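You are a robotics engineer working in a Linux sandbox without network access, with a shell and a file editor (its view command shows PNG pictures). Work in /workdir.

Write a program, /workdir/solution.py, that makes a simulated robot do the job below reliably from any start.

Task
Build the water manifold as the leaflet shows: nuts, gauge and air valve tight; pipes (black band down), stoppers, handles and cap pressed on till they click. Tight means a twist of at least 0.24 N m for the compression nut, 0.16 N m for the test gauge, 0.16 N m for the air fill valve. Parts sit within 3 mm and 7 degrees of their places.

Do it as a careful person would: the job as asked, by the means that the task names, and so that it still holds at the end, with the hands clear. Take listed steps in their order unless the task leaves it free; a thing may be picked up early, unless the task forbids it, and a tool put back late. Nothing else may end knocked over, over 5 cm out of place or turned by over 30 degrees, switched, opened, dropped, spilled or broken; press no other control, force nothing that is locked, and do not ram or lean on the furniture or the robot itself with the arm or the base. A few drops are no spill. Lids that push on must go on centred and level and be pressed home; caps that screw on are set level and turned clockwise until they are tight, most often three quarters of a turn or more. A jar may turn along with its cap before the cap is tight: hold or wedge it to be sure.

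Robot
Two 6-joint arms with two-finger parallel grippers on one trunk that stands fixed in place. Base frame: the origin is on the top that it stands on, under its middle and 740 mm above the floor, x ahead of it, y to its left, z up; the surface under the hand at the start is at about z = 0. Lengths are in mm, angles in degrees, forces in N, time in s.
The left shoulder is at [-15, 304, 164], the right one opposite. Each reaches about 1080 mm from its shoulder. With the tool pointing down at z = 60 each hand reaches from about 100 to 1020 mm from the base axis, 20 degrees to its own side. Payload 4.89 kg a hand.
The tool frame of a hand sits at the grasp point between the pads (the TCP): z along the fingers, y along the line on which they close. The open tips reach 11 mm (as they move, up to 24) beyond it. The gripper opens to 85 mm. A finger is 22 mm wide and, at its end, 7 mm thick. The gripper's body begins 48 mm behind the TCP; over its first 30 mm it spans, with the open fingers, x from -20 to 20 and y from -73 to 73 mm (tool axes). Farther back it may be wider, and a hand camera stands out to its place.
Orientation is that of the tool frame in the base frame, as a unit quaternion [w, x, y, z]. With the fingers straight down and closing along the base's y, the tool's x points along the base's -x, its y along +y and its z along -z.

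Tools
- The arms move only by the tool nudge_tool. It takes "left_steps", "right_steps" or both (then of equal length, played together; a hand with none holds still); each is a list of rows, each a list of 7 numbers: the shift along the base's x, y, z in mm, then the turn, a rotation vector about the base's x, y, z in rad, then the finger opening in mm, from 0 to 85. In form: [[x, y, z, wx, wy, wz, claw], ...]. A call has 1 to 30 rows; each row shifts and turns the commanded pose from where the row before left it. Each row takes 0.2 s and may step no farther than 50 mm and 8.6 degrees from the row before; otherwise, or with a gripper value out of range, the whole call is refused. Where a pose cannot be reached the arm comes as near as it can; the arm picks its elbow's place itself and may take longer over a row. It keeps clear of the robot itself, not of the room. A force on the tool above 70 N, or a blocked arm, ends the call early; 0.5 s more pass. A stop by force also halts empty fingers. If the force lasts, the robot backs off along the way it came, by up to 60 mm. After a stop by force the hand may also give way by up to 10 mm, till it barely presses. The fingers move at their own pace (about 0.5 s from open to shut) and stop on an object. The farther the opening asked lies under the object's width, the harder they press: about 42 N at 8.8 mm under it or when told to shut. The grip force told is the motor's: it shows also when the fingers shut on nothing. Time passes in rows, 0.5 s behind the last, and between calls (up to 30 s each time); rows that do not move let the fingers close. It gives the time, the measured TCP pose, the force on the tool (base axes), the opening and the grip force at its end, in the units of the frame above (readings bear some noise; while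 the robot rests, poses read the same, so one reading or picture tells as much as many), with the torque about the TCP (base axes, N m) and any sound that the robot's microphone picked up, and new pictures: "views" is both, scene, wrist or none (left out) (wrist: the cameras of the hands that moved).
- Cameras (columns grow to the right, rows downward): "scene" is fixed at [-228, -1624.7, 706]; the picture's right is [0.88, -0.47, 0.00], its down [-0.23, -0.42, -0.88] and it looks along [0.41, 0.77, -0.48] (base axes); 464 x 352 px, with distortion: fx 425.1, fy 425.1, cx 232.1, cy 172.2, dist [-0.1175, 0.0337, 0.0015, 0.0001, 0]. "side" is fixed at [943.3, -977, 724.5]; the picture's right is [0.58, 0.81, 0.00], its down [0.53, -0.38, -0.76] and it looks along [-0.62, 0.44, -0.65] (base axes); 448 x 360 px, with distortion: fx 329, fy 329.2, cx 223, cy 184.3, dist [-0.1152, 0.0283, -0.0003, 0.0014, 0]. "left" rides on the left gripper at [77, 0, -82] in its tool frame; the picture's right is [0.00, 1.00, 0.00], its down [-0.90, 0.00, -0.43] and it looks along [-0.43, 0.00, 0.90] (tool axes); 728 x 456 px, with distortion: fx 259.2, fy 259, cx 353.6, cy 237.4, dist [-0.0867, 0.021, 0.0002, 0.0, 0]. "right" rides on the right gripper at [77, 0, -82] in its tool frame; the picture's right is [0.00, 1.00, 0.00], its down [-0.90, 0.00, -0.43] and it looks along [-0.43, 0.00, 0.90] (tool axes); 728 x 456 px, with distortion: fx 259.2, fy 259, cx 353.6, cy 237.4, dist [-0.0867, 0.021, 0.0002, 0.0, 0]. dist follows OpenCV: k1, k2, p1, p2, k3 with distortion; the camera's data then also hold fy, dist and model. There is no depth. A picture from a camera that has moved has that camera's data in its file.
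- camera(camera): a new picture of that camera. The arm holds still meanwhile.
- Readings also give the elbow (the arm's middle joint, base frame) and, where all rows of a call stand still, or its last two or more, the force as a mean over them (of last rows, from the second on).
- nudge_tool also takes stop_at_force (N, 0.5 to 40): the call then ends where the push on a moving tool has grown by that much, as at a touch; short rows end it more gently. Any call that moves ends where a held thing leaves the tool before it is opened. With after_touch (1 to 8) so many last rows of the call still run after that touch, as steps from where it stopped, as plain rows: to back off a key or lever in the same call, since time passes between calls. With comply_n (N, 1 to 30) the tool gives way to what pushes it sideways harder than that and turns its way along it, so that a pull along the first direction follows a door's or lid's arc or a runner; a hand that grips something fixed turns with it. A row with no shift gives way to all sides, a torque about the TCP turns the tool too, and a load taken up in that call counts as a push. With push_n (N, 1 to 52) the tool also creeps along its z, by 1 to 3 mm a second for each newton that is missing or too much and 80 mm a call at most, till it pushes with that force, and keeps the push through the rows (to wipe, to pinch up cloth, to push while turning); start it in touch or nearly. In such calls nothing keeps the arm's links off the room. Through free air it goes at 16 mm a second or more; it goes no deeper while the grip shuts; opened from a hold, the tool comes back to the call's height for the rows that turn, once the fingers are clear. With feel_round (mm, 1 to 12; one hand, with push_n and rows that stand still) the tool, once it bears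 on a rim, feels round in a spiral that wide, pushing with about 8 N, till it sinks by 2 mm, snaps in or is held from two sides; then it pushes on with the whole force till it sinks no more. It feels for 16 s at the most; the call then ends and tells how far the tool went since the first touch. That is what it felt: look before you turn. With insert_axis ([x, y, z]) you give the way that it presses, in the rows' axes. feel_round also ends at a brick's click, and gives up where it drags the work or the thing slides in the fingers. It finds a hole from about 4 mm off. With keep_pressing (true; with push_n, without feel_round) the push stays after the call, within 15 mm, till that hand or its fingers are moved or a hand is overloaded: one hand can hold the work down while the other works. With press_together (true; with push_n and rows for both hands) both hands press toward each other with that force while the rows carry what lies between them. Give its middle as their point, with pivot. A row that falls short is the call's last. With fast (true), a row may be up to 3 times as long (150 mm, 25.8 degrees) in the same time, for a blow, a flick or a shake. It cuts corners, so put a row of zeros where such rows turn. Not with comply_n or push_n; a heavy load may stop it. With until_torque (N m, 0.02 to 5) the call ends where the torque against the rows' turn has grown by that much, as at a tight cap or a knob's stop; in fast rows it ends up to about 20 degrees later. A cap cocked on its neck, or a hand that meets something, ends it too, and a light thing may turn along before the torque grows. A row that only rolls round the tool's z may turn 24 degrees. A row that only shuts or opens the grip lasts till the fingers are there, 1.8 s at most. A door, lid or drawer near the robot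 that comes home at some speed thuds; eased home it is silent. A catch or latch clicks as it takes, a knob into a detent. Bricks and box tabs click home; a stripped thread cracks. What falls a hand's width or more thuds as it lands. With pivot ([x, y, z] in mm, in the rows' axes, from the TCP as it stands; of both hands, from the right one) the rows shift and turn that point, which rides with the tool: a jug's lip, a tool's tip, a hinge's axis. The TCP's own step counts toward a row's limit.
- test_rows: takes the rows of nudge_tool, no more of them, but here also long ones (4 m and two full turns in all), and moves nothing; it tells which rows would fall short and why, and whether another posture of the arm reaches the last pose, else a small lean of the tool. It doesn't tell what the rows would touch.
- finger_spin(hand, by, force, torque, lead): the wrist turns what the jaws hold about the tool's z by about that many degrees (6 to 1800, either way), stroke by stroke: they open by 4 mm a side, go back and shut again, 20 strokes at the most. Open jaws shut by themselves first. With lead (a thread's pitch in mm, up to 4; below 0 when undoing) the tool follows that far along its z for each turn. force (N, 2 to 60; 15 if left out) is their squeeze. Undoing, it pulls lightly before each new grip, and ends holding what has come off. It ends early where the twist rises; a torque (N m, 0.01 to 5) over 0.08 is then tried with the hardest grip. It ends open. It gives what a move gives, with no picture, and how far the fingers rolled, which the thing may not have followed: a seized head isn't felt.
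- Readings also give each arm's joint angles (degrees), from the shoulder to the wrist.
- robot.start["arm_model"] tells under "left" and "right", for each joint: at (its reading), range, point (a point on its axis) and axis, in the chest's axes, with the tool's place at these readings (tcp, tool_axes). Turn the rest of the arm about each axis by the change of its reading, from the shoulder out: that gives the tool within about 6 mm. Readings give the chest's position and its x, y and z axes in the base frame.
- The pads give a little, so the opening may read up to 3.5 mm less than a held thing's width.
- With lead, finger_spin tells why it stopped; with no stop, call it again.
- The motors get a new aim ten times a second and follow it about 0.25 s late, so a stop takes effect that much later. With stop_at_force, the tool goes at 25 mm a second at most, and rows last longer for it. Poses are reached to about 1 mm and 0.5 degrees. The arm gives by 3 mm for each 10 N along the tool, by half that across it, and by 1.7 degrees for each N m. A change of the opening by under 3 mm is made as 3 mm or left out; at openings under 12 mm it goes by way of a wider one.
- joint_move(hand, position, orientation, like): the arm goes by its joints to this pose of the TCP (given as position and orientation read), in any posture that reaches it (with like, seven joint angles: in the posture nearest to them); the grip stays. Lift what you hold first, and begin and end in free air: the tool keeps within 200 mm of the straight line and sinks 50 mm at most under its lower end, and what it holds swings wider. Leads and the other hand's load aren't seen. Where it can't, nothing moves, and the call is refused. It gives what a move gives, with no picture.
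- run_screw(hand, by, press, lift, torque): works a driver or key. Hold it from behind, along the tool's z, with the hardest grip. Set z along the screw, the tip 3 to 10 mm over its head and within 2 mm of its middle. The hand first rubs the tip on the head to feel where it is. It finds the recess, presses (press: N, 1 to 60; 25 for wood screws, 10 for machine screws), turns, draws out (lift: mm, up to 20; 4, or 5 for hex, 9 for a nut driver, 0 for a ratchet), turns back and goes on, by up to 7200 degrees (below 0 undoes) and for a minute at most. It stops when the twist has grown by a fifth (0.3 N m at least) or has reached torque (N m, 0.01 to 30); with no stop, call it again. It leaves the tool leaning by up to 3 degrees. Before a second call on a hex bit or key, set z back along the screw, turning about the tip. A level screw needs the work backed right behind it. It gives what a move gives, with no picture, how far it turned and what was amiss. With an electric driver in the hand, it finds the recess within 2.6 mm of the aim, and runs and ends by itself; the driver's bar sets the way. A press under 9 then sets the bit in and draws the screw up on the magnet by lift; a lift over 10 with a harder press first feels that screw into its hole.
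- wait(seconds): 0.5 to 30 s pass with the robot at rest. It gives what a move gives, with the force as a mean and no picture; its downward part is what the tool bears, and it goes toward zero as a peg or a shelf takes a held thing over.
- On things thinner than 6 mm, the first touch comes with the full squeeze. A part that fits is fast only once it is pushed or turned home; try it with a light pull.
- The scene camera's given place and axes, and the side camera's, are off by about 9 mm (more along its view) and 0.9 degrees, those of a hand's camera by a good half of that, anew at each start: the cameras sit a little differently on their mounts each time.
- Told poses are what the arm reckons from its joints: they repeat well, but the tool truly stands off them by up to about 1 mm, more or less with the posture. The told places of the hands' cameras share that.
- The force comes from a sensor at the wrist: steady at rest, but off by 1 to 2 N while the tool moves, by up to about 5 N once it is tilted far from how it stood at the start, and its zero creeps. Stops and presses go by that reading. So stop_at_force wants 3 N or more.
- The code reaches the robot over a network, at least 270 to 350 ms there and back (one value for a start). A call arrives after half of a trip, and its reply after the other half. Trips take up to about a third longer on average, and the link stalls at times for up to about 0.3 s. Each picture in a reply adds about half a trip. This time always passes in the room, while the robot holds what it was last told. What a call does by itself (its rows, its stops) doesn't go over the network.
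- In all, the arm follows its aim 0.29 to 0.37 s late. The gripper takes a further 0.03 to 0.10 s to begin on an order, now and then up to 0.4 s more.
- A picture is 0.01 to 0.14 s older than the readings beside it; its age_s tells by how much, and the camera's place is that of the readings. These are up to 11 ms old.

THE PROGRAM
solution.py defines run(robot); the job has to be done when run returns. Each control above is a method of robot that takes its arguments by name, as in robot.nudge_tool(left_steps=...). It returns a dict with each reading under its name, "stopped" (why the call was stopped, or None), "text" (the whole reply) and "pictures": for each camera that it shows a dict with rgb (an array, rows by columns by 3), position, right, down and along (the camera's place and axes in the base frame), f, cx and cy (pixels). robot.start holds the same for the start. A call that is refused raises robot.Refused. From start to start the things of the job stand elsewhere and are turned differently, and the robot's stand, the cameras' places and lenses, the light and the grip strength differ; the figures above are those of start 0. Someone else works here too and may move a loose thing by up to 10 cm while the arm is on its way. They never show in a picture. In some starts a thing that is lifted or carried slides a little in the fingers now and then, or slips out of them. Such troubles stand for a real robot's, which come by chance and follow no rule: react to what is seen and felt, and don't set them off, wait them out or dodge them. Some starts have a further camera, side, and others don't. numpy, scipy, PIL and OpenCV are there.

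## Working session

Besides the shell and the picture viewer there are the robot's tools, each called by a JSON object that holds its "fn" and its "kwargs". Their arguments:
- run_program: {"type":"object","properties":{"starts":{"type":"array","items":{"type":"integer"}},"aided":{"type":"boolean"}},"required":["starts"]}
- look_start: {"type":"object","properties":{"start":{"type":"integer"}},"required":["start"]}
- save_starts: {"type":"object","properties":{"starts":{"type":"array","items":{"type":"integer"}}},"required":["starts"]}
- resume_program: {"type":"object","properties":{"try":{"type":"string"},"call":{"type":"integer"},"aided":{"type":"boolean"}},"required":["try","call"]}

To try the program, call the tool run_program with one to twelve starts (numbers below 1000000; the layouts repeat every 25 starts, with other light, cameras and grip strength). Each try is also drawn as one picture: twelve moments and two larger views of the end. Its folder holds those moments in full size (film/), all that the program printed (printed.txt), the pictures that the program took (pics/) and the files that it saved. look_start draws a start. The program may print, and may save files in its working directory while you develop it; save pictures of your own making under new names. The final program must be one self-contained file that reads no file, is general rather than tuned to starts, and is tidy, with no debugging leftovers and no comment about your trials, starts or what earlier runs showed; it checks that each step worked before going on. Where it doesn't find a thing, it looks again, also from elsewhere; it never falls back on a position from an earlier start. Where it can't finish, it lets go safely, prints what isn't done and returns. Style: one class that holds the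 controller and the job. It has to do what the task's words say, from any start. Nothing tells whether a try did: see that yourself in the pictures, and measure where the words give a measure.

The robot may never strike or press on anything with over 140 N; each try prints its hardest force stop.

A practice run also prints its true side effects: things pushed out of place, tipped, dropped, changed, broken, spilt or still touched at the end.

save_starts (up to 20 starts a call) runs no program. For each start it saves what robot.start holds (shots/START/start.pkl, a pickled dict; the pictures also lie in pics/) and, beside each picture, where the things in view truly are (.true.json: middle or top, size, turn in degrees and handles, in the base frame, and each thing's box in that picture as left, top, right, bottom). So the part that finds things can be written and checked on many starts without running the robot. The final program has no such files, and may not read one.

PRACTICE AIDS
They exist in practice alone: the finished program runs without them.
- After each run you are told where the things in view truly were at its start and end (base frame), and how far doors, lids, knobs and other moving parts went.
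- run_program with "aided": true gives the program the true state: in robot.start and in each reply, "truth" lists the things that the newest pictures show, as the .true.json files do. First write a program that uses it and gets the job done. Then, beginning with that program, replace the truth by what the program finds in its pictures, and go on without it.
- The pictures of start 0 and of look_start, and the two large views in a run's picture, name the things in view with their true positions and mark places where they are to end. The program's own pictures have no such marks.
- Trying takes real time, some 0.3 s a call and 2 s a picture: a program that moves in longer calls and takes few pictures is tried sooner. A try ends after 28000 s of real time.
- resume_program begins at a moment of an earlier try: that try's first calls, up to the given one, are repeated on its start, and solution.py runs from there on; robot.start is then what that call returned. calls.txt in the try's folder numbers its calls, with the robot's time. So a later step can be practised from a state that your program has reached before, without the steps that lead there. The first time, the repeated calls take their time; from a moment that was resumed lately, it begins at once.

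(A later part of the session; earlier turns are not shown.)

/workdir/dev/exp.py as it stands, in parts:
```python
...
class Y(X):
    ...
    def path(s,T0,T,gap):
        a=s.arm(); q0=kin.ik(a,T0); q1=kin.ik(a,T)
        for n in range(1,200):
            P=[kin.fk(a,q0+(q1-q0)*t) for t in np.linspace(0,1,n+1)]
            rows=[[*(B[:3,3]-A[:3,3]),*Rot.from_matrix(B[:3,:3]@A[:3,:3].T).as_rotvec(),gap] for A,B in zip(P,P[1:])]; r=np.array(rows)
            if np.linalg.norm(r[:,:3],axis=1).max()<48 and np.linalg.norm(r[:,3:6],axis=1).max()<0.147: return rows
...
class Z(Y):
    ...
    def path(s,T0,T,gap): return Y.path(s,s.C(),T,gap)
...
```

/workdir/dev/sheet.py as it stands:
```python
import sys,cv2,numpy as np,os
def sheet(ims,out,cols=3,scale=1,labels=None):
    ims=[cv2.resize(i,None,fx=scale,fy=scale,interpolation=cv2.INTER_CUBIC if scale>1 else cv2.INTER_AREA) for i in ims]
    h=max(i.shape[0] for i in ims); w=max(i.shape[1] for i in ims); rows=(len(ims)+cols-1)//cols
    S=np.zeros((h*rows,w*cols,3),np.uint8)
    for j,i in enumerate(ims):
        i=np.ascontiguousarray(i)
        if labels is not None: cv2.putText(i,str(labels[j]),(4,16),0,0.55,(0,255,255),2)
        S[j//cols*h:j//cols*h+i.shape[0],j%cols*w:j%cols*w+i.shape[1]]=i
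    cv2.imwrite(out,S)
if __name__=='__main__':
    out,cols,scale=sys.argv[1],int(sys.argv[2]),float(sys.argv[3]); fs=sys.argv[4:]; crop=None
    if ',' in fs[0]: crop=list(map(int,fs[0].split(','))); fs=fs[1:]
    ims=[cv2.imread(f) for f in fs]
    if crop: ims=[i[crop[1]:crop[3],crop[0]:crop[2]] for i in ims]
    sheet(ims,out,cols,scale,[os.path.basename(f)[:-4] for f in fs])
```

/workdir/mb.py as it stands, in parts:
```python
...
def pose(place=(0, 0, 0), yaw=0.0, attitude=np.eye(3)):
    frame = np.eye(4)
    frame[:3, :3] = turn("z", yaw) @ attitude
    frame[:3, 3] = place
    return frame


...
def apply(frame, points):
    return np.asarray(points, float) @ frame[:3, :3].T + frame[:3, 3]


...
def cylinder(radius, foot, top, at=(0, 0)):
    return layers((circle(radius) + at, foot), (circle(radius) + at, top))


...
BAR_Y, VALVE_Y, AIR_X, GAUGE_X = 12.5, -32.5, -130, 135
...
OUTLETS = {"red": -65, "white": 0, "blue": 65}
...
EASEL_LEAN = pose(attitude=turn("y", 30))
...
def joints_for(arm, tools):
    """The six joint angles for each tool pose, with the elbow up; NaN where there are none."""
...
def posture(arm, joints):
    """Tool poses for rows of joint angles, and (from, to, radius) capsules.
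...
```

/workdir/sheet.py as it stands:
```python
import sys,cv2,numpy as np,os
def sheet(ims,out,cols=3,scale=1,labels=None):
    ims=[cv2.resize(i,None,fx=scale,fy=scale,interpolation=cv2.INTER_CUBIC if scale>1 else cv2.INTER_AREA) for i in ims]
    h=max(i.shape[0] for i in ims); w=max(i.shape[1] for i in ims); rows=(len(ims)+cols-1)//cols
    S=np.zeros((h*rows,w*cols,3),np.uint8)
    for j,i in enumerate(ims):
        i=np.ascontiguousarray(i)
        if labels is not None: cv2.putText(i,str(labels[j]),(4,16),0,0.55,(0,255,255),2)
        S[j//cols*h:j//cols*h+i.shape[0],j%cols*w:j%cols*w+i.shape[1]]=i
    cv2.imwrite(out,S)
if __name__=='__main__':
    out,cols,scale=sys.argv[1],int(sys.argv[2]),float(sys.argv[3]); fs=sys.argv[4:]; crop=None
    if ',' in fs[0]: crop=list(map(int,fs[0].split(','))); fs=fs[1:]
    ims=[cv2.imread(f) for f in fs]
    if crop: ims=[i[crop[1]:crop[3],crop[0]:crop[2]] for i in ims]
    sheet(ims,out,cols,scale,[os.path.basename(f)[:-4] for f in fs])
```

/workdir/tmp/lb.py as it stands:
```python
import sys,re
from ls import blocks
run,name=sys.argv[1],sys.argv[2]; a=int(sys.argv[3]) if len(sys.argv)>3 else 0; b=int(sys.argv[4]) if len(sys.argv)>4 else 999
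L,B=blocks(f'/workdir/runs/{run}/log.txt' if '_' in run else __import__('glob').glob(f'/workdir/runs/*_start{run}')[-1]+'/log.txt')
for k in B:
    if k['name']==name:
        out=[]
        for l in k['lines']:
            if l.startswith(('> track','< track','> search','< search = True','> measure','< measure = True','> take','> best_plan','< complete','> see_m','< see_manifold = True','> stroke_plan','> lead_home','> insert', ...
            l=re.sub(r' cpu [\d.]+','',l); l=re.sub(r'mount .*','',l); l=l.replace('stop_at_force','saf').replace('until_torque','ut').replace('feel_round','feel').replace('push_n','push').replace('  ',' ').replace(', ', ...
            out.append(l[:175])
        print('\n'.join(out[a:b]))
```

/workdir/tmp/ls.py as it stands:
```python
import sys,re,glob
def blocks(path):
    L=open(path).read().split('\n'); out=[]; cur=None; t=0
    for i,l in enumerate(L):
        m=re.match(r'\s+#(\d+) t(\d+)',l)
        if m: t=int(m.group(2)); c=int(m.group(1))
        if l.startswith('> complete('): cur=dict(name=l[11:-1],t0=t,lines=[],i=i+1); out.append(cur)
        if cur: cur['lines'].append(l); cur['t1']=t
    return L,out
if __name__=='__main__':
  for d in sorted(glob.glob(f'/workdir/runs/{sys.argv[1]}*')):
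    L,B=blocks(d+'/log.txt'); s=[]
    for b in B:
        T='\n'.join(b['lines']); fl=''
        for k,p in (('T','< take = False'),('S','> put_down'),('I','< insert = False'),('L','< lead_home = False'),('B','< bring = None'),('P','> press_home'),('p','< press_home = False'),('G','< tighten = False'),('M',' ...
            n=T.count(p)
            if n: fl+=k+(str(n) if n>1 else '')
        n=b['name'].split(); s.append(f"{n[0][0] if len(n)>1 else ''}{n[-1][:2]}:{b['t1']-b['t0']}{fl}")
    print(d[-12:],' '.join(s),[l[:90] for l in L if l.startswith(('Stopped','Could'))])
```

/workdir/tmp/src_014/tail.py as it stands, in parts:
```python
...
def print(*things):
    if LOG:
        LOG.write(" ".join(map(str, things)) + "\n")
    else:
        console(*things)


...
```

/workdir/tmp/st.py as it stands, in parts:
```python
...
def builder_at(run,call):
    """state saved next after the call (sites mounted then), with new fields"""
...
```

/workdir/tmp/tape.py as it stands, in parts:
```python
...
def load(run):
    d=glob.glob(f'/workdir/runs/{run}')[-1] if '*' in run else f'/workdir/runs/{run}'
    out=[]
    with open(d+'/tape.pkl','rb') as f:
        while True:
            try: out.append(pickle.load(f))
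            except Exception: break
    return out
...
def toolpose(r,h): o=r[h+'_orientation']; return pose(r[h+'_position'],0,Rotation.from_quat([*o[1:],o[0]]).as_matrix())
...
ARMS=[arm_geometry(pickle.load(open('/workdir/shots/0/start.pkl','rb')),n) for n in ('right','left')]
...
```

```bash
cd /workdir/tmp; export OMP_NUM_THREADS=1; cat > b3.py <<'E'
from tape import *
import mb,re
from st import builder_at
EV={'014_start252':[454,497,555],'014_start267':[380,382],'012_start212':[512]}
np.set_printoptions(suppress=True,linewidth=200)
for run,ks in EV.items():
    T=load(run)
    for k in ks:
        b=builder_at(run,k); n,a,r=T[k]; h='left' if 'left_steps' in a else 'right'; arm=[x for x in b.arms if x.name==h][0]
        prev=[T[i][2] for i in range(k) if T[i][0]!='camera'][-1]
        poses=[toolpose(r,h)]
        if '212' in run:
            cur=toolpose(prev,h); poses=[cur]
            for row in a[h+'_steps']:
                row=np.array(row); cur=pose(cur[:3,3]+row[:3],0,Rotation.from_rotvec(row[3:6]).as_matrix()@cur[:3,:3]); poses.append(cur)
            poses=poses[5:9]
        for P in poses:
            J=joints_for(arm,P[None]); L=posture(arm,J)[1]
            A,B=L[3][0][0],L[3][1][0]; u=(B-A)/norm(B-A); lat=L[0][1][0]-L[0][0][0]; lat/=norm(lat); w=np.cross(lat,u); w*=np.sign(w[2]) 
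            if '212' in run:
                pts=apply(b.easel@EASEL_LEAN,np.array([[0,y,z] for y in range(-218,219,4) for z in range(100,306,4)]))
            else:
                pts=np.vstack([apply(b.manifold,cylinder(10.1,171,171.5,(x,BAR_Y))) for x in OUTLETS.values()])
            loc=(pts-B)@np.array([u,lat,w]).T
            d=np.hypot(loc[:,0].clip(0),np.hypot(loc[:,1],loc[:,2])); i=d.argmin()
            loc2=loc.copy(); d2=np.hypot(np.hypot(loc[:,0],loc[:,2]),(abs(loc[:,1]-30)-80).clip(0)); j=d2.argmin()
            print(run[-3:],k,'nearest to forearm axis (along from end, lateral, up)',loc[i].round(0),round(d[i],1),'to wrist axis',loc[j].round(0),round(d2[j],1))
E
python3 b3.py; python3 - <<'E'
import sys; sys.path[:0]=['/workdir/tmp']
from tape import *
print(ARMS[0])
E
ls ../runs/014_start252/film; grep -n "#38[0-2] " ../runs/014_start267/log.txt | cut -c1-170
```

```text
252 454 nearest to forearm axis (along from end, lateral, up) [-10. -18. -54.] 56.4 to wrist axis [ -9. -22. -53.] 54.0
252 497 nearest to forearm axis (along from end, lateral, up) [-12. -17. -54.] 57.1 to wrist axis [-11. -21. -54.] 55.2
252 555 nearest to forearm axis (along from end, lateral, up) [-12. -18. -53.] 56.1 to wrist axis [-11. -22. -53.] 53.8
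267 380 nearest to forearm axis (along from end, lateral, up) [-76.  13. -51.] 52.7 to wrist axis [-75.  19. -50.] 90.4
267 382 nearest to forearm axis (along from end, lateral, up) [-74.  12. -55.] 56.1 to wrist axis [-73.  18. -54.] 90.9
212 512 nearest to forearm axis (along from end, lateral, up) [ 56. -38. -16.] 69.6 to wrist axis [ 36. -66. -26.] 46.6
212 512 nearest to forearm axis (along from end, lateral, up) [ 57. -39. -11.] 69.6 to wrist axis [ 36. -67. -21.] 45.0
212 512 nearest to forearm axis (along from end, lateral, up) [ 57. -39. -10.] 69.7 to wrist axis [ 34. -71. -17.] 43.7
212 512 nearest to forearm axis (along from end, lateral, up) [ 57. -39.  -9.] 69.8 to wrist axis [ 34. -72. -13.] 42.8
namespace(name='right', base=array([  60.1, -419.9,  164. ]), mirror=array([1., 1., 1.]), upper=np.float64(425.0665747201439), fore=np.float64(392.05281766546574), offset=np.float64(133.96362), wrist=np.float64(100.00484999999992), hand=np.float64(242.03150999999997))
00_0s.png
01_69s.png
02_124s.png
03_173s.png
04_283s.png
05_449s.png
06_698s.png
07_918s.png
08_1142s.png
09_1342s.png
10_1658s.png
11_1977s.png
855:   #380 t1000 l 11r g48 stop_at_force=8 -> [223.8 -502.9 27.2] yaw 71 tilt 35 gap 48.4 F [-0.5, 1.3, 0.3] Tz 0.12
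856:   #381 t1002 l 1r g0  -> [223.9 -503.7 27.5] yaw 71 tilt 35 gap 42.1 F [-0.7, 0.9, 0.4] Tz 0.12
857:   #382 t1004 l 2r g0  -> [222.4 -503.1 32.1] yaw 71 tilt 35 gap 42.1 F [-1.0, 0.3, 0.6] Tz 0.1 REACH 205.9, 77.2, 368.9] left hand out of reach, approached as far as
```

```bash
cd /workdir/tmp; python3 - <<'E'
import cv2,numpy as np
a=cv2.imread('../runs/014_start252/film/09_1342s.png'); b=cv2.imread('../runs/014_start252/film/07_918s.png'); print(a.shape)
cv2.imwrite('a.png',np.hstack([cv2.resize(x[0:260,60:380],None,fx=2.2,fy=2.2,interpolation=cv2.INTER_CUBIC) for x in (a,b)]))
E
```

```text
(400, 640, 3)
```

View /workdir/tmp/a.png

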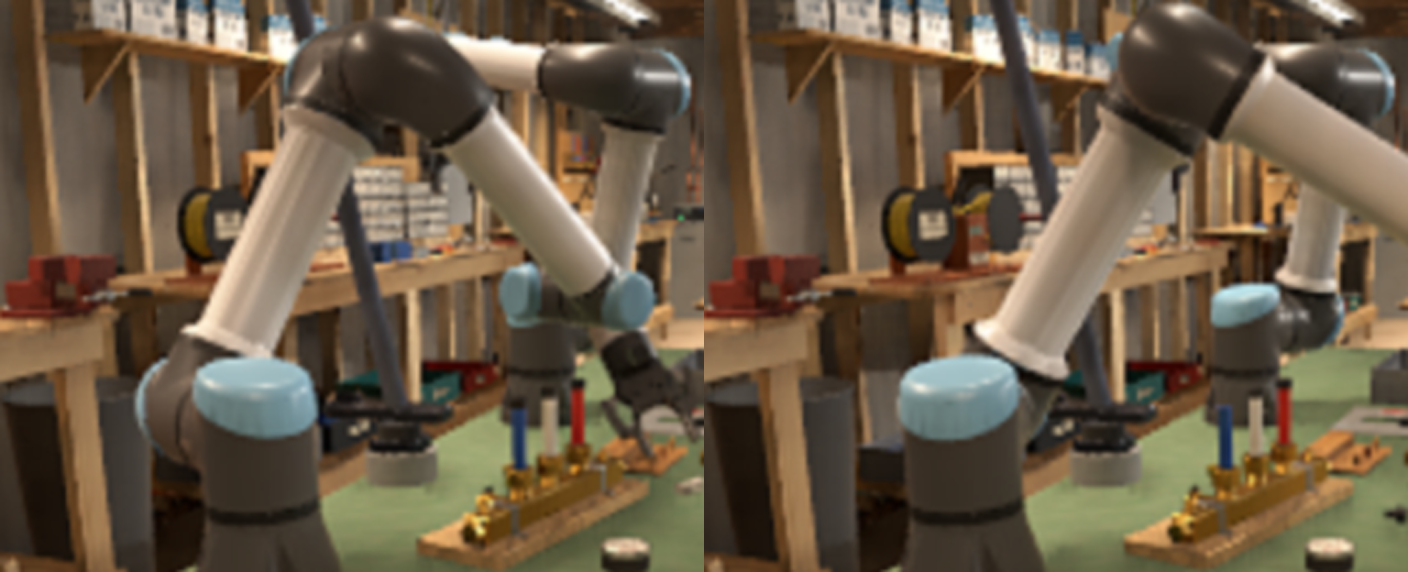

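```bash
cd /workdir/tmp; export OMP_NUM_THREADS=1; python3 lb.py 274 "red stopper" 0 48; echo ......; python3 lb.py 274 "white stopper" 0 30
```

```text
< best_plan = plan right direct=False cost=8.3 w=(20 21.5) black stopper lying [135. 260.] dir 140 r300 s1.30 tool [129.9 264.2 28.2] y-220 t-13 rest [140.3 86.3 10.1 y-130.0]
  #494 t1067 r 9r g34 [140.2 255.8 86.8] y-220 t-13 33.7 F [0.1 -1.5 -0.3] Tz -0.03
  #495 picture
 measured black stopper lying [135.3 260.9] dir 140 r163 s1.20
  #496 t1069 r 1r g34 [139.7 258.0 77.1] y-220 t-13 33.7 F [0.6 -0.4 0.0] Tz 0.03
  #497 t1070 r 1r g34 [138.6 257.6 77.3] y-220 t-13 33.7 F [0.7 -1.2 -0.3] Tz 0.01
  #498 t1073 r 10r g34 saf=8 [129.0 265.1 28.0] y-220 t-13 33.7 F [0.4 -1.5 -0.1] Tz -0.03
  #499 t1074 r 1r g0 [129.3 265.2 28.3] y-220 t-13 20.8 F [0.3 -1.2 0.5] Tz -0.03
  #500 t1076 r 2r g0 [129.9 265.4 53.7] y-220 t-13 20.8 F [-0.1 -1.7 -0.4] Tz -0.04
> put_down([140.3 86.3 10.1 y-130.0])
  #501 t1077 r 1r g0 [129.4 264.4 74.1] y-220 t-13 20.8 F [0.5 -1.1 -0.8] Tz -0.02
  #502 t1079 r 1r g0 [129.5 264.4 38.0] y-220 t-13 20.8 F [0.7 -0.7 0.1] Tz 0.01
  #503 t1081 r 6r g0 saf=3.5 [129.5 264.6 28.3] y-220 t-13 20.8 F [0.6 -1.1 1.2] Tz 0.0
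  #504 t1082 r 2r g34 [129.7 264.8 74.5] y-220 t-13 34.0 F [0.6 -0.6 -0.5] Tz 0.0
< best_plan = plan right direct=False cost=8.0 w=(20 21.5) black stopper lying [135. 260.] dir 140 r300 s1.30 tool [129.9 264.3 28.2] y-220 t-13 rest [140.3 86.3 10.1 y-130.0]
  #505 t1086 r 1r g34 [140.6 255.6 85.8] y-220 t-13 34.0 F [0.2 -1.6 -0.5] Tz 0.0
  #506 picture
 measured black stopper lying [133. 257.1] dir 140 r162 s1.19
  #507 t1088 r 1r g34 [136.7 254.0 75.9] y-220 t-13 34.0 F [0.3 -1.0 0.3] Tz 0.0
  #508 t1091 r 10r g34 saf=8 [127.8 260.5 27.3] y-220 t-13 34.0 F [-0.7 -0.4 -0.7] Tz 0.01
  #509 t1093 r 1r g0 [127.9 260.4 27.6] y-220 t-13 20.5 F [-0.5 -0.8 0.0] Tz -0.01
  #510 t1094 r 2r g0 [128.3 261.5 52.9] y-220 t-13 20.5 F [0.9 -0.9 -1.1] Tz 0.01
> put_down([140.3 86.3 10.1 y-130.0])
  #511 t1096 r 1r g0 [130.4 264.3 72.8] y-220 t-13 20.5 F [0.7 -1.1 -1.2] Tz 0.02
  #512 t1097 r 1r g0 [130.6 264.1 37.1] y-220 t-13 20.5 F [0.4 -0.9 0.1] Tz 0.0
  #513 t1099 r 6r g0 saf=3.5 [130.5 264.3 27.6] y-220 t-13 20.5 F [0.3 -1.2 2.5] Tz -0.02
  #514 t1100 r 2r g34 [130.4 263.9 73.4] y-220 t-13 34.0 F [-0.1 -0.9 -1.1] Tz -0.02
< best_plan = plan right direct=False cost=8.0 w=(20 21.5) black stopper lying [135. 260.] dir 140 r300 s1.30 tool [129.9 264.3 28.2] y-220 t-13 rest [136.8 83.3 10.1 y-150.0]
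  #515 t1105 r 1r g34 [139.7 255.7 86.9] y-220 t-13 34.0 F [-0.3 -1.7 -0.7] Tz -0.04
  #516 picture
 measured black stopper lying [135.6 260.5] dir 140 r162 s1.20
  #517 t1107 r 1r g34 [138.8 258.3 77.1] y-221 t-13 34.0 F [0.7 -1.3 -1.0] Tz 0.01
  #518 t1108 r 1r g34 [139.2 257.1 77.1] y-221 t-13 34.0 F [-0.3 -0.4 -0.5] Tz 0.0
  #519 t1111 r 11r g34 saf=8 [130.7 265.0 28.8] y-221 t-13 34.0 F [-0.2 -1.3 0.1] Tz -0.03
  #520 t1112 r 1r g0 [130.7 264.9 28.9] y-220 t-13 20.8 F [-0.2 -0.7 -0.1] Tz 0.0
  #521 t1114 r 2r g0 [130.6 264.9 54.0] y-220 t-13 20.8 F [-0.5 -0.7 -1.0] Tz -0.01
> put_down([136.8 83.3 10.1 y-150.0])
  #522 t1116 r 3r g0 [132.1 266.3 74.0] y-240 t-13 20.8 F [0.1 -0.6 -1.0] Tz 0.01
  #523 t1117 r 1r g0 [131.4 265.0 39.1] y-240 t-13 20.8 F [0.5 -1.1 -0.5] Tz 0.01
  #524 t1119 r 6r g0 saf=3.5 [131.6 265.7 28.8] y-240 t-13 20.8 F [-0.4 -0.7 0.2] Tz 0.0
  #525 t1121 r 2r g34 [131.7 265.9 74.6] y-240 t-13 34.0 F [0.5 -1.1 -0.5] Tz 0.01
< best_plan = plan right direct=False cost=8.0 w=(20 21.5) black stopper lying [135. 260.] dir 120 r300 s1.30 tool [131.7 265.8 28.2] y-240 t-13 rest [140.3 86.3 10.1 y-130.0]
  #526 t1125 r 1r g34 [137.9 254.0 87.0] y-240 t-13 34.0 F [0.5 -0.4 -0.7] Tz 0.02
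  #527 picture
 measured black stopper lying [135.2 260.3] dir 120 r163 s1.20
  #528 t1126 r 1r g34 [137.2 256.3 77.3] y-240 t-13 34.0 F [0.2 -0.9 -0.5] Tz 0.0
  #529 t1130 r 11r g34 saf=8 [132.1 266.4 28.8] y-240 t-13 34.0 F [0.8 -1.1 0.6] Tz 0.03
  #530 t1131 r 1r g0 [132.1 266.3 28.9] y-239 t-13 20.8 F [-0.1 -0.9 0.6] Tz 0.01
......
< best_plan = plan right direct=False cost=8.3 w=(20 21.5) black stopper lying [379.4 170.7] dir 179 r181 s1.22 tool [372.5 170.9 26.7] y-181 t2 rest [127.7 81.7 10.1 y170.0] 
  #291 t677 r 29r g34 [371.0 171.3 86.7] y-181 t2 33.7 F [-0.3 0.2 -1.2] Tz 0.02
  #292 picture
 measured black stopper lying [380. 170.7] dir 180 r165 s1.21
  #293 t679 r 1r g34 [372.0 170.8 77.3] y-180 t2 33.7 F [0.6 -0.2 0.0] Tz 0.01
  #294 t680 r 1r g34 [371.2 170.0 76.4] y-180 t2 33.7 F [-0.3 -0.1 -0.7] Tz 0.02
  #295 t683 r 11r g34 saf=8 [372.9 170.9 27.3] y-180 t2 33.7 F [-0.1 0.4 -0.4] Tz 0.02
  #296 t685 r 1r g0 [372.9 170.9 27.4] y-180 t2 20.8 F [-0.2 0.1 -0.2] Tz 0.03
  #297 t686 r 2r g0 [373.0 170.8 52.2] y-180 t2 20.8 F [0.8 -0.5 -1.4] Tz 0.0
> put_down([127.7 81.7 10.1 y170.0])
DROP black stopper in row 12 of 19
  #298 t690 r 14r g34 [164.5 118.8 134.6] y-265 t2 34.0 F [0.1 -0.4 -1.5] Tz 0.02 HEARD thud
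  #299 t692 r 1r g0 [164.6 119.0 134.6] y-265 t2 0.0 F [0.3 -0.5 -1.5] Tz 0.01
  #300 t696 r 13r g85 [193.9 118.7 254.4] y0 t-0 85.1 F [0.9 0.1 -1.7] Tz 0.01
  #301 picture
> examine(white stopper [174. 154. 14.])
  #302 t698 r 3r g85 [191.0 154.0 137.8] y0 t-15 85.1 F [0.8 -0.1 -1.8] Tz 0.01
  #303 picture
  #304 t703 r 16r g85 [164.8 169.2 137.8] y-240 t-15 85.1 F [0.9 -0.8 -1.4] Tz 0.01
  #305 picture
  #306 t708 r 12r g85 [158.7 145.1 137.7] y-150 t-15 85.1 F [-0.6 -1.1 -0.5] Tz 0.02
  #307 picture
< examine = True
 examined black stopper inverted [174. 154.2] dir 30 r100 s1.13 EX
< best_plan = plan right direct=False cost=8.5 w=(20 21.5) black stopper lying [422.3 374.5] dir 152 r260 s1.24 tool [416.2 377.7 26.7] y-208 t2 rest [136.8 83.3 10.1 y-150.0]
  #308 t715 r 10r g34 [414.8 378.6 87.0] y-208 t2 34.3 F [-0.1 0.0 -1.7] Tz 0.04
  #309 picture
 measured black stopper lying [422.7 374.3] dir 153 r165 s1.23
  #310 t717 r 1r g34 [415.4 377.9 76.6] y-207 t2 34.3 F [0.5 -0.8 -1.3] Tz 0.02
  #311 t720 r 10r g34 saf=8 [417.0 377.7 26.9] y-207 t2 34.3 F [-0.1 -0.6 -1.2] Tz 0.02
```

```bash
cd /workdir/tmp; export OMP_NUM_THREADS=1; python3 lb.py 262 "valve" 0 64 | grep -v "picture$"
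```

```text
< best_plan = plan right direct=False cost=8.4 w=(23.2 27) brass valve lying [ 339.3 -195.2] dir -133 r168 s1.18 tool [343.9 -190.3 26.6] y-133 t2 rest [390.3 -122.9 13.3 y-15
  #1030 t2645 r 30r g40 [286.7 -194.2 288.8] y-29 t-1 40.5 F [-0.2 1.3 0.1] Tz 0.02
  #1031 t2650 r 20r g40 [342.0 -192.6 87.1] y-133 t2 40.5 F [0.5 0.7 0.4] Tz 0.02
 measured brass valve lying [ 338.8 -193.7] dir -136 r168 s1.33
  #1033 t2652 r 1r g40 [341.8 -190.0 76.3] y-136 t2 40.5 F [0.3 0.9 0.4] Tz 0.01
  #1034 t2653 r 1r g40 [342.8 -190.4 76.5] y-137 t2 40.5 F [-0.2 1.0 0.7] Tz 0.0
  #1035 t2656 r 11r g40 saf=8 [344.1 -189.8 27.0] y-137 t2 40.5 F [0.1 1.0 0.2] Tz 0.02
  #1036 t2658 r 1r g0 [344.1 -189.9 27.0] y-137 t2 26.8 F [0.5 0.9 0.5] Tz 0.01
  #1037 t2659 r 2r g0 [343.7 -189.8 52.3] y-137 t2 26.8 F [0.0 1.3 -0.8] Tz 0.01
> put_down([390.3 -122.9 13.3 y-150.0])
DROP brass valve in row 27 of 30
  #1038 t2666 r 29r g39 [380.5 -119.5 72.8] y-264 t2 39.6 F [-0.1 0.5 0.1] Tz 0.01
  #1039 t2668 r 1r g0 [380.5 -119.7 72.6] y-264 t2 0.0 F [-0.2 0.4 -0.1] Tz 0.02
  #1040 t2675 r 28r g85 [365.9 -144.7 254.4] y-120 t0 85.1 F [0.1 0.9 -0.5] Tz 0.03
> examine(valve [ 384. -109.  12.])
  #1042 t2680 r 15r g85 [401.8 -109.5 137.0] y0 t-15 85.1 F [0.7 0.9 -0.3] Tz -0.03
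  #1044 t2685 r 16r g85 [375.7 -94.2 137.0] y-240 t-15 85.1 F [0.6 0.9 0.6] Tz 0.07
  #1046 t2692 r 30r g85 [375.6 -123.1 135.7] y-112 t-14 85.1 F [-0.3 1.4 -0.4] Tz 0.07
  #1047 t2694 r 1r g85 [375.7 -124.1 136.6] y-120 t-15 85.1 F [-0.5 1.2 -0.5] Tz 0.05
< examine = True
 examined brass valve lying [ 383. -109.9] dir 79 r100 s1.06 EX STRAY z10.6 up-0.27
> clearing_plan(brass valve lying [ 383. -109.9] dir 79 r100 s1.06 EX STRAY z10.6 up-0.27)
< clearing_plan = plan right direct=False cost=1.1 w=(5 np.float64(23.593603222225966)) brass valve lying [ 383. -109.9] dir 79 r100 s1.06 EX STRAY z10.6 up-0.27 tool [381.8 -
  #1049 t2700 r 5r g30 [381.6 -118.3 88.3] y-101 t2 29.9 F [-0.3 0.8 0.3] Tz 0.02
 measured brass valve lying [ 383. -109.9] dir 79 r100 s1.06 EX STRAY z10.6 up-0.27
  #1051 t2702 r 1r g30 [381.8 -118.1 78.0] y-101 t2 29.9 F [0.2 0.9 0.2] Tz 0.03
  #1052 t2705 r 11r g30 saf=8 [381.8 -115.8 28.2] y-101 t2 29.9 F [0.4 0.8 0.2] Tz 0.03
  #1053 t2706 r 1r g0 [381.8 -115.8 28.3] y-101 t2 26.8 F [0.4 0.8 0.5] Tz 0.02
  #1054 t2708 r 3r g30 [381.0 -117.9 88.1] y-101 t2 30.4 F [0.2 1.0 0.1] Tz 0.02
< take = False
> examine(valve [ 383. -110.  11.])
  #1056 t2713 r 14r g85 [400.0 -109.7 135.9] y-0 t-15 85.1 F [-0.3 1.2 -0.5] Tz -0.05
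  #1058 t2718 r 16r g85 [374.1 -94.3 136.1] y-240 t-15 85.1 F [0.4 1.2 0.5] Tz 0.05
  #1060 t2726 r 30r g85 [373.7 -123.5 135.3] y-112 t-14 85.1 F [-0.4 1.2 -0.6] Tz 0.06
  #1061 t2727 r 1r g85 [374.3 -124.5 135.7] y-120 t-15 85.1 F [-0.8 1.5 -0.1] Tz 0.07
< examine = True
 examined brass valve lying [ 382.1 -109.4] dir 80 r100 s1.04 EX STRAY z10.2 up-0.23
> clearing_plan(brass valve lying [ 382.1 -109.4] dir 80 r100 s1.04 EX STRAY z10.2 up-0.23)
< clearing_plan = plan right direct=False cost=1.3 w=(5 np.float64(23.520933543538888)) brass valve lying [ 382.1 -109.4] dir 80 r100 s1.04 EX STRAY z10.2 up-0.23 tool [381.0 
  #1063 t2733 r 5r g30 [380.2 -116.8 87.8] y-101 t2 29.9 F [0.2 1.3 0.4] Tz 0.01
 measured brass valve lying [ 382.1 -109.4] dir 80 r100 s1.04 EX STRAY z10.2 up-0.23
  #1065 t2734 r 1r g30 [380.6 -117.6 76.2] y-101 t2 29.9 F [0.1 1.2 0.3] Tz 0.02
  #1066 t2738 r 10r g30 saf=8 [381.2 -116.0 26.0] y-101 t2 29.9 F [0.3 1.1 0.5] Tz 0.03
  #1067 t2739 r 1r g0 [381.1 -116.0 26.1] y-100 t2 26.8 F [0.2 0.9 0.4] Tz 0.01
  #1068 t2740 r 3r g30 [380.1 -117.4 87.4] y-100 t2 30.4 F [0.0 1.2 -0.2] Tz 0.02
< take = False
> examine(valve [ 382. -109.  10.])
  #1070 t2745 r 14r g85 [399.5 -109.4 134.5] y0 t-15 84.7 F [0.0 1.2 -0.6] Tz -0.05
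  #1072 t2750 r 16r g85 [373.2 -94.2 134.4] y-240 t-15 84.7 F [0.5 1.2 0.2] Tz 0.07
  #1074 t2758 r 30r g85 [373.0 -123.4 133.6] y-113 t-14 84.7 F [0.2 1.4 -0.3] Tz 0.03
```

```bash
cd /workdir/tmp; export OMP_NUM_THREADS=1; python3 lb.py 263 "gauge" | grep -v "picture$" | grep -v " g85 " | cut -c1-170 | head -75
```

```text
> examine(gauge [ 393. -253.  22.])
< examine = True
 examined white gauge standing [ 392.8 -252.9] dir -5 r100 s1.07 EX
< best_plan = plan right direct=True cost=0.6 w=(49.5 52) white gauge standing [ 392.8 -252.9] dir -5 r100 s1.07 EX tool [392.9 -252.7 47.0] y-105 t2
  #545 t1454 r 4r g68 [392.4 -255.4 137.5] y-105 t2 68.0 F [-1.5 0.1 0.1] Tz -0.01
 measured white gauge standing [ 392.9 -252.8] dir -2 r100 s1.07 EX
  #547 t1456 r 1r g68 [392.1 -255.0 126.9] y-105 t2 68.0 F [-0.3 0.6 0.2] Tz -0.01
  #548 t1460 r 17r g68 saf=8 [392.0 -251.7 46.8] y-105 t2 68.0 F [0.1 0.5 -0.2] Tz -0.01
  #549 t1462 r 1r g0 [392.0 -251.7 47.0] y-105 t2 50.5 F [0.1 0.6 0.4] Tz 0.01
  #550 t1464 r 2r g0 [393.3 -252.8 72.0] y-105 t2 50.5 F [-0.2 0.5 -0.9] Tz -0.01
DROP white gauge in row 4 of 5
  #551 t1467 r 5r g64 [255.7 -168.0 154.1] y-69 t2 64.0 F [-0.2 0.8 0.2] Tz -0.01
  #552 t1468 r 1r g0 [255.8 -168.1 154.1] y-69 t2 0.0 F [-0.2 0.9 0.0] Tz -0.01
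< bring = None
< insert = False
> examine(gauge [ 425. -163.  12.])
< examine = True
 examined white gauge inverted [ 431.1 -162.2] dir 59 r100 s0.75 EX
< best_plan = plan right direct=False cost=7.5 w=(49.5 52) white gauge inverted [ 431.1 -162.2] dir 59 r100 s0.75 EX tool [429.2 -169.5 46.5] y-105 t45 rest [371.2 16.4 2
  #562 t1499 r 10r g68 [412.5 -230.3 110.6] y-105 t45 68.0 F [-2.1 1.7 -0.9] Tz -0.25
 measured white gauge inverted [ 430.7 -161.9] dir 58 r100 s0.75 EX
  #564 t1502 r 1r g68 [414.3 -223.2 103.5] y-105 t45 68.0 F [-2.3 0.9 -1.5] Tz -0.25
  #565 t1503 r 1r g68 [414.9 -223.7 102.4] y-105 t45 68.0 F [-2.6 1.0 -1.8] Tz -0.28
  #566 t1507 r 17r g68 saf=8 [429.0 -169.0 46.4] y-105 t45 68.0 F [-1.9 1.8 -1.6] Tz -0.23
  #567 t1509 r 1r g0 [429.2 -169.2 46.6] y-105 t45 25.9 F [-1.8 1.4 -1.3] Tz -0.28
  #568 t1511 r 3r g68 [413.3 -231.5 110.1] y-105 t45 68.0 F [-2.0 1.5 -1.6] Tz -0.25
< take = False
> examine(gauge [ 431. -162.  22.])
< examine = True
 examined white gauge inverted [ 431.2 -162.3] dir -165 r100 s0.74 EX
< best_plan = plan right direct=False cost=7.5 w=(49.5 52) white gauge inverted [ 431.2 -162.3] dir -165 r100 s0.74 EX tool [429.3 -169.6 46.5] y-105 t45 rest [371.2 16.4
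  #577 t1541 r 10r g68 [412.8 -231.3 110.8] y-105 t45 68.0 F [-2.6 0.5 -1.5] Tz -0.25
 measured white gauge inverted [ 430.8 -162.1] dir -168 r100 s0.74 EX
  #579 t1543 r 1r g68 [414.5 -223.9 103.4] y-105 t45 68.0 F [-1.9 0.3 -1.4] Tz -0.19
  #580 t1547 r 17r g68 saf=8 [429.6 -169.6 47.1] y-105 t45 68.0 F [-2.5 0.8 -1.5] Tz -0.26
  #581 t1550 r 1r g0 [430.0 -169.2 47.1] y-105 t45 25.9 F [-1.4 1.0 -1.2] Tz -0.22
  #582 t1552 r 3r g68 [413.4 -231.3 110.5] y-105 t45 68.0 F [-1.8 1.0 -1.6] Tz -0.2
< take = False
> examine(gauge [ 431. -162.  22.])
< examine = False
> examine(gauge [290. 160. 12.])
< examine = False
> examine(gauge [446. -88. 12.])
< examine = True
 examined white gauge inverted [ 432.3 -161.1] dir -18 r100 s0.74 EX
< best_plan = plan right direct=False cost=7.5 w=(49.5 52) white gauge inverted [ 432.3 -161.1] dir -18 r100 s0.74 EX tool [430.3 -168.4 46.5] y-105 t45 rest [371.2 16.4 
  #606 t1624 r 10r g68 [414.2 -229.3 110.6] y-105 t45 68.0 F [-2.5 0.8 -1.7] Tz -0.26
 measured white gauge inverted [ 431.6 -161.5] dir -20 r100 s0.74 EX
  #608 t1626 r 1r g68 [414.9 -222.4 103.0] y-105 t45 68.0 F [-2.2 -0.1 -0.9] Tz -0.21
  #609 t1627 r 1r g68 [415.5 -223.3 102.8] y-105 t45 68.0 F [-1.9 0.4 -1.6] Tz -0.18
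  #610 t1632 r 17r g68 saf=8 [430.3 -169.2 46.3] y-105 t45 68.0 F [-2.4 0.5 -0.9] Tz -0.23
  #611 t1633 r 1r g0 [430.4 -169.3 46.5] y-105 t45 25.9 F [-2.2 1.0 -0.6] Tz -0.2
  #612 t1635 r 3r g68 [414.2 -229.7 110.5] y-105 t46 68.3 F [-1.6 0.3 -1.6] Tz -0.17
< take = False
> examine(gauge [ 432. -161.  22.])
< examine = True
 examined white gauge inverted [ 432.4 -161.4] dir 46 r100 s0.78 EX STRAY z20.4 up-1.00
> clearing_plan(white gauge inverted [ 432.4 -161.4] dir 46 r100 s0.78 EX STRAY z20.4 up-1.00)
< clearing_plan = plan right direct=False cost=1.3 w=(5 np.float64(51.879011632831464)) white gauge inverted [ 432.4 -161.4] dir 46 r100 s0.78 EX STRAY z20.4 up-1.00 tool
  #621 t1664 r 17r g58 [434.9 -161.1 114.2] y0 t2 58.3 F [-0.1 -0.3 0.0] Tz 0.0
 measured white gauge inverted [ 432.4 -161.4] dir 46 r100 s0.78 EX STRAY z20.4 up-1.00
  #623 t1666 r 1r g58 [433.7 -161.6 104.4] y0 t2 58.3 F [-0.1 -0.5 0.0] Tz 0.0
  #624 t1667 r 1r g58 [435.1 -161.4 104.9] y-0 t2 58.3 F [-0.4 0.3 -0.7] Tz 0.01
  #625 t1671 r 17r g58 saf=8 [432.2 -161.4 25.2] y-0 t2 58.3 F [-0.6 0.0 -0.1] Tz 0.0
  #626 t1673 r 1r g0 [432.2 -161.5 25.2] y-0 t2 50.8 F [-0.9 0.3 0.4] Tz 0.0
  #627 t1675 r 2r g0 [432.1 -161.5 49.9] y-0 t2 50.8 F [-0.5 -0.3 -1.5] Tz -0.02
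> put_down([375.0 -5.0 43.4 y-34.3])
  #628 t1678 r 10r g0 [374.6 -4.6 71.8] y-80 t1 50.8 F [0.1 -0.3 -1.0] Tz -0.01
  #629 t1680 r 1r g0 [375.2 -4.1 36.8] y-80 t1 50.8 F [-0.4 -0.7 -0.1] Tz 0.02
  #630 t1682 r 6r g0 saf=3.5 [375.4 -4.4 25.7] y-80 t1 50.8 F [-1.4 0.1 -0.7] Tz 0.01
  #631 t1683 r 2r g58 [374.7 -4.7 71.9] y-80 t1 58.3 F [-0.5 0.2 -0.3] Tz -0.01
> examine(gauge [375. -5. 22.])
< examine = True
 examined white gauge inverted [375.4 -4.8] dir -133 r100 s0.74 EX
< best_plan = plan right direct=False cost=7.7 w=(49.5 52) white gauge inverted [375.4 -4.8] dir -133 r100 s0.74 EX tool [377.4 -12.1 46.5] y-75 t45 rest [371.2 16.4 25.9
```

```bash
cd /workdir/tmp; export OMP_NUM_THREADS=1; python3 lb.py 262 "red handle" | grep -v "picture$" | grep -v " g85 " | cut -c1-190 | tail -48
```

```text
 manifold [223.4 -141.9 0.0 y-90.6] 
  #887 t2193 r 1r g0 [191.6 -76.6 101.8] y-181 t2 42.0 F [-0.1 0.5 0.0] Tz 0.0
< bring = [191.8 -76.5 92.1 y-0.9]
  #888 t2195 r 10r g0 saf=4 [191.6 -76.7 90.0] y-181 t2 42.0 F [-0.4 1.1 0.5] Tz 0.02 STOP stopped in row 8 (right hand): the force on the tool changed by as much as was asked
  #889 t2213 r 1r g0 push=8 feel=5 [190.4 -76.0 88.8] y-181 t2 42.0 F [2.0 4.8 7.3] Tz 0.05
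< lead_home = False
> caught([191.8 -76.5 92.1 y-0.9])
  #890 t2214 r 1r g0 [190.0 -76.7 89.4] y-181 t2 42.0 F [3.9 4.0 4.0] Tz 0.05
  #891 t2216 r 5r g0 saf=6 [191.4 -77.3 103.1] y-181 t2 42.0 F [-0.1 0.7 -0.7] Tz 0.0
< caught = False
  #892 t2217 r 1r g0 [191.4 -76.6 137.6] y-181 t2 42.0 F [-0.5 1.4 -0.4] Tz -0.01
> put_down()
  #893 t2221 r 8r g0 [380.0 -70.5 79.4] y-180 t2 42.0 F [-0.4 1.1 -0.1] Tz 0.02
  #894 t2222 r 1r g0 [380.0 -70.5 44.3] y-180 t2 42.0 F [0.1 0.8 0.1] Tz 0.02
  #895 t2224 r 6r g0 saf=3.5 [380.1 -70.3 33.9] y-180 t2 42.0 F [0.1 0.9 0.9] Tz 0.02
  #896 t2226 r 2r g55 [379.9 -70.4 79.6] y-180 t2 55.7 F [-0.3 0.4 -0.1] Tz -0.01
< insert = False
> examine(red handle [380. -70. 10.])
< examine = True
 examined red handle standing [379.9 -70.2] dir 90 r100 s1.15 EX
< best_plan = plan right direct=True cost=6.4 w=(42 42) red handle standing [379.9 -70.2] dir 90 r100 s1.15 EX tool [379.7 -70.2 33.1] y-0 t2
  #904 t2253 r 16r g55 [382.1 -71.3 94.0] y-0 t2 55.2 F [0.0 0.6 0.3] Tz 0.02
 measured red handle standing [379.7 -70.2] dir 90 r100 s1.15 EX
  #906 t2255 r 1r g55 [380.2 -70.0 82.3] y-0 t2 55.2 F [-0.3 0.9 0.0] Tz 0.01
  #907 t2256 r 1r g55 [381.5 -69.5 83.6] y-0 t2 55.2 F [-0.3 0.7 0.3] Tz 0.02
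  #908 t2260 r 11r g55 saf=8 [380.0 -70.4 34.0] y-0 t2 55.2 F [-0.3 0.6 0.0] Tz 0.02
  #909 t2262 r 1r g0 [380.0 -70.4 34.2] y-0 t2 42.0 F [-0.2 0.4 0.2] Tz 0.03
  #910 t2263 r 2r g0 [379.8 -70.3 59.0] y-0 t2 42.0 F [0.0 0.9 -0.1] Tz 0.02
  #911 t2270 r 24r g0 [191.2 -75.7 138.3] y-181 t2 42.0 F [-0.3 0.5 0.2] Tz 0.02
 manifold [222.5 -141.4 0.0 y-90.4] 
  #913 t2272 r 1r g0 [189.9 -76.1 103.0] y-181 t2 42.0 F [-0.3 0.7 0.0] Tz 0.02
< bring = [190.1 -76.1 92.4 y-0.5]
  #914 t2275 r 10r g0 saf=4 [190.8 -75.6 89.0] y-181 t2 42.0 F [0.5 0.9 0.3] Tz 0.02 STOP stopped in row 10 (right hand): the force on the tool changed by as much as was asked
  #915 t2293 r 1r g0 push=8 feel=3 [191.8 -74.4 87.3] y-179 t2 42.0 F [3.1 3.3 7.7] Tz 0.05
  #916 t2295 r 7r g0 saf=36 [191.9 -73.9 84.8] y-179 t3 42.0 F [0.4 -1.9 35.1] Tz 0.06
  #917 t2296 r 1r g0 [191.7 -74.1 84.9] y-179 t3 42.0 F [2.7 2.7 6.9] Tz 0.07
< lead_home = True
  #918 t2299 r 3r g49 [188.3 -77.3 133.8] y-180 t2 48.8 F [0.1 0.9 -1.0] Tz 0.0
< insert = True
> press_home(red handle)
  #919 t2301 r 4r g0 [189.2 -76.3 149.6] y-180 t20 0.0 F [0.4 0.8 -0.9] Tz -0.05
 manifold [223.4 -140.9 0.0 y-90.7] 
  #921 t2303 r 1r g0 [190.3 -76.2 114.3] y-181 t20 0.0 F [-0.1 1.1 -0.2] Tz -0.05
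  #922 t2304 r 1r g0 [190.5 -75.2 114.1] y-181 t20 0.0 F [0.0 1.2 0.1] Tz -0.07
  #923 t2307 r 9r g0 saf=5 [190.8 -74.2 93.2] y-181 t20 0.0 F [0.1 1.9 0.4] Tz -0.04 STOP stopped in row 9 (right hand): the force on the tool changed by as much as was asked;
  #924 t2310 r 8r g0 push=52 [190.8 -73.6 91.3] y-181 t21 0.0 F [-2.9 -7.3 52.1] Tz -0.03
  #925 t2311 r 2r g0 [190.2 -76.7 129.6] y-181 t20 0.0 F [0.0 0.6 -0.2] Tz -0.07
< press_home = True
```

```bash
cd /workdir/tmp; export OMP_NUM_THREADS=1; python3 lb.py 262 "red handle" | grep -v "picture$" | grep -v " g85 " | cut -c1-190 | head -42; python3 - <<'E'
import glob,re
from ls import blocks
for d in sorted(glob.glob('/workdir/runs/01[1-4]*')):
    L,B=blocks(d+'/log.txt')
    for b in B:
        if 'handle' in b['name'] or b['name']=='cap' or 'stopper' in b['name']:
            T='\n'.join(b['lines'])
            if '> press_home' in T:
                print(d[-12:],b['name'],[re.sub(r'.*-> ','',l)[:110] for l in b['lines'] if 'push_n=52' in l])
E
```

```text
< best_plan = plan right direct=False cost=3.9 w=(42 42) red handle lying [ 421.2 -225.1] dir 102 r192 s1.24 tool [418.6 -212.7 25.7] y-258 t45 rest [380.0 -25.0 0.0 y-150.0] 
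  #859 t2127 r 13r g55 [409.9 -171.4 68.5] y-258 t45 54.8 F [-1.1 1.8 -1.2] Tz 0.08
 measured red handle lying [ 421.2 -224.6] dir 100 r173 s1.16
  #861 t2129 r 1r g55 [412.5 -178.1 61.6] y-260 t45 54.8 F [-1.4 1.7 -1.6] Tz 0.14
  #862 t2130 r 1r g55 [412.7 -177.0 60.6] y-260 t45 54.8 F [-1.7 1.7 -2.1] Tz 0.14
  #863 t2133 r 10r g55 saf=8 [419.1 -212.1 25.6] y-260 t45 54.8 F [-2.1 2.0 -1.8] Tz 0.16
  #864 t2135 r 1r g0 [419.1 -212.0 25.7] y-260 t45 42.0 F [-1.9 1.7 -2.0] Tz 0.17
  #865 t2137 r 2r g0 [418.8 -211.9 50.4] y-260 t45 42.0 F [-2.3 1.7 -2.0] Tz 0.2
> put_down([380.0 -25.0 0.0 y-150.0])
  #866 t2142 r 15r g0 [389.4 -41.0 70.5] y-240 t-45 42.0 F [0.9 2.0 2.4] Tz 0.24
  #867 t2143 r 1r g0 [388.4 -41.8 35.5] y-240 t-45 42.0 F [0.1 1.8 2.2] Tz 0.14
  #868 t2145 r 6r g0 saf=3.5 [390.4 -41.0 23.8] y-240 t-45 42.0 F [0.2 2.1 2.2] Tz 0.15
  #869 t2147 r 2r g55 [390.1 -40.8 69.7] y-240 t-45 55.7 F [-0.3 1.8 1.7] Tz 0.1
< best_plan = plan right direct=True cost=3.7 w=(42 42) red handle standing [380. -25.] dir -150 r300 s1.30 tool [380.1 -25.1 33.2] y-240 t2
  #870 t2150 r 10r g55 [379.9 -23.0 93.4] y-240 t2 55.7 F [-0.7 0.4 0.2] Tz 0.02
 measured red handle standing [380.8 -24.9] dir -150 r172 s1.28
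  #872 t2152 r 1r g55 [380.9 -23.1 83.0] y-240 t2 55.7 F [-0.7 0.8 0.3] Tz -0.01
  #873 t2154 r 1r g55 [379.8 -23.2 83.0] y-241 t2 55.7 F [-0.3 0.8 0.4] Tz -0.01
  #874 t2157 r 11r g55 saf=8 [381.1 -25.0 33.6] y-241 t2 55.7 F [-0.2 1.0 0.0] Tz 0.0
  #875 t2159 r 1r g0 [381.1 -25.0 33.9] y-241 t2 42.0 F [-0.1 0.7 0.4] Tz 0.02
  #876 t2160 r 2r g0 [381.3 -24.7 59.1] y-241 t2 42.0 F [-0.5 0.4 -0.4] Tz 0.02
  #877 t2165 r 11r g0 [191.8 -75.8 137.6] y-181 t2 42.0 F [0.2 0.9 0.2] Tz 0.02
 manifold [223.5 -141.9 0.0 y-90.6] 
  #879 t2167 r 1r g0 [191.9 -76.1 103.0] y-181 t2 42.0 F [-0.5 0.8 0.4] Tz 0.01
< bring = [192.0 -76.5 92.1 y-0.9]
  #880 t2169 r 10r g0 saf=4 [192.3 -75.8 90.3] y-181 t2 42.0 F [-0.7 1.0 0.5] Tz 0.02 STOP stopped in row 9 (right hand): the force on the tool changed by as much as was asked
  #881 t2185 r 1r g0 push=8 feel=3 [191.1 -77.2 90.4] y-181 t3 42.0 F [0.4 2.2 0.5] Tz 0.0 STOP stopped in row 1 (right hand): it sank and bears again or is held from two side
< lead_home = False
> caught([192.0 -76.5 92.1 y-0.9])
  #882 t2187 r 1r g0 [191.0 -77.4 92.0] y-181 t3 42.0 F [0.3 1.0 -0.4] Tz 0.0
  #883 t2188 r 4r g0 saf=6 [192.0 -76.8 105.8] y-181 t2 42.0 F [-0.2 0.8 -0.5] Tz -0.01
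< caught = False
  #884 t2190 r 1r g0 [191.6 -77.0 137.1] y-181 t2 42.0 F [-0.6 1.0 -0.2] Tz 0.01
  #885 t2191 r 1r g0 [191.6 -76.9 137.0] y-181 t2 42.0 F [-0.2 0.7 -0.2] Tz 0.01
 manifold [223.4 -141.9 0.0 y-90.6] 
  #887 t2193 r 1r g0 [191.6 -76.6 101.8] y-181 t2 42.0 F [-0.1 0.5 0.0] Tz 0.0
< bring = [191.8 -76.5 92.1 y-0.9]
  #888 t2195 r 10r g0 saf=4 [191.6 -76.7 90.0] y-181 t2 42.0 F [-0.4 1.1 0.5] Tz 0.02 STOP stopped in row 8 (right hand): the force on the tool changed by as much as was asked
  #889 t2213 r 1r g0 push=8 feel=5 [190.4 -76.0 88.8] y-181 t2 42.0 F [2.0 4.8 7.3] Tz 0.05
< lead_home = False
> caught([191.8 -76.5 92.1 y-0.9])
  #890 t2214 r 1r g0 [190.0 -76.7 89.4] y-181 t2 42.0 F [3.9 4.0 4.0] Tz 0.05
012_start212 red stopper ['[239.2 -73.8 194.8] yaw -59 tilt 0 gap 0.0 F [-4.8, -6.1, 51.2] Tz -0.02 HEARD snap']
012_start212 blue stopper ['[240.8 -205.2 194.9] yaw -89 tilt -0 gap 0.0 F [-8.5, -6.4, 53.2] Tz 0.02 HEARD snap']
012_start212 red handle ['[191.4 -77.9 90.9] yaw 1 tilt -21 gap 0.0 F [-4.4, -12.6, 51.1] Tz -0.06 HEARD snap']
012_start219 white stopper ['[286.3 -39.8 194.8] yaw -89 tilt 0 gap 0.0 F [-5.4, -5.7, 52.4] Tz -0.03 HEARD snap']
012_start227 red stopper ['[288.1 -70.0 194.6] yaw -74 tilt 0 gap 0.0 F [-8.1, -4.5, 51.6] Tz 0.04 HEARD snap']
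012_start227 blue stopper ['[258.5 -195.7 194.7] yaw 77 tilt -0 gap 0.0 F [-7.5, -2.2, 51.2] Tz 0.07 HEARD snap']
013_start232 blue stopper ['[130.4 -214.1 194.3] yaw -116 tilt 1 gap 0.0 F [-4.6, -3.6, 51.2] Tz 0.0']
013_start236 blue stopper ['[284.1 -153.8 194.9] yaw -65 tilt 0 gap 0.0 F [-10.3, -2.8, 52.6] Tz 0.0 HEARD snap']
013_start242 white stopper ['[292.7 -89.0 194.8] yaw -60 tilt 0 gap 0.0 F [-9.4, -3.3, 51.9] Tz 0.01 HEARD snap']
014_start262 red handle ['[190.8 -73.6 91.3] yaw -181 tilt 21 gap 0.0 F [-2.9, -7.3, 52.1] Tz -0.03']
014_start271 cap ['[124.2 -17.3 128.5] yaw -31 tilt -0 gap 0.0 F [-3.7, -11.0, 53.8] Tz 0.04 HEARD snap']
```

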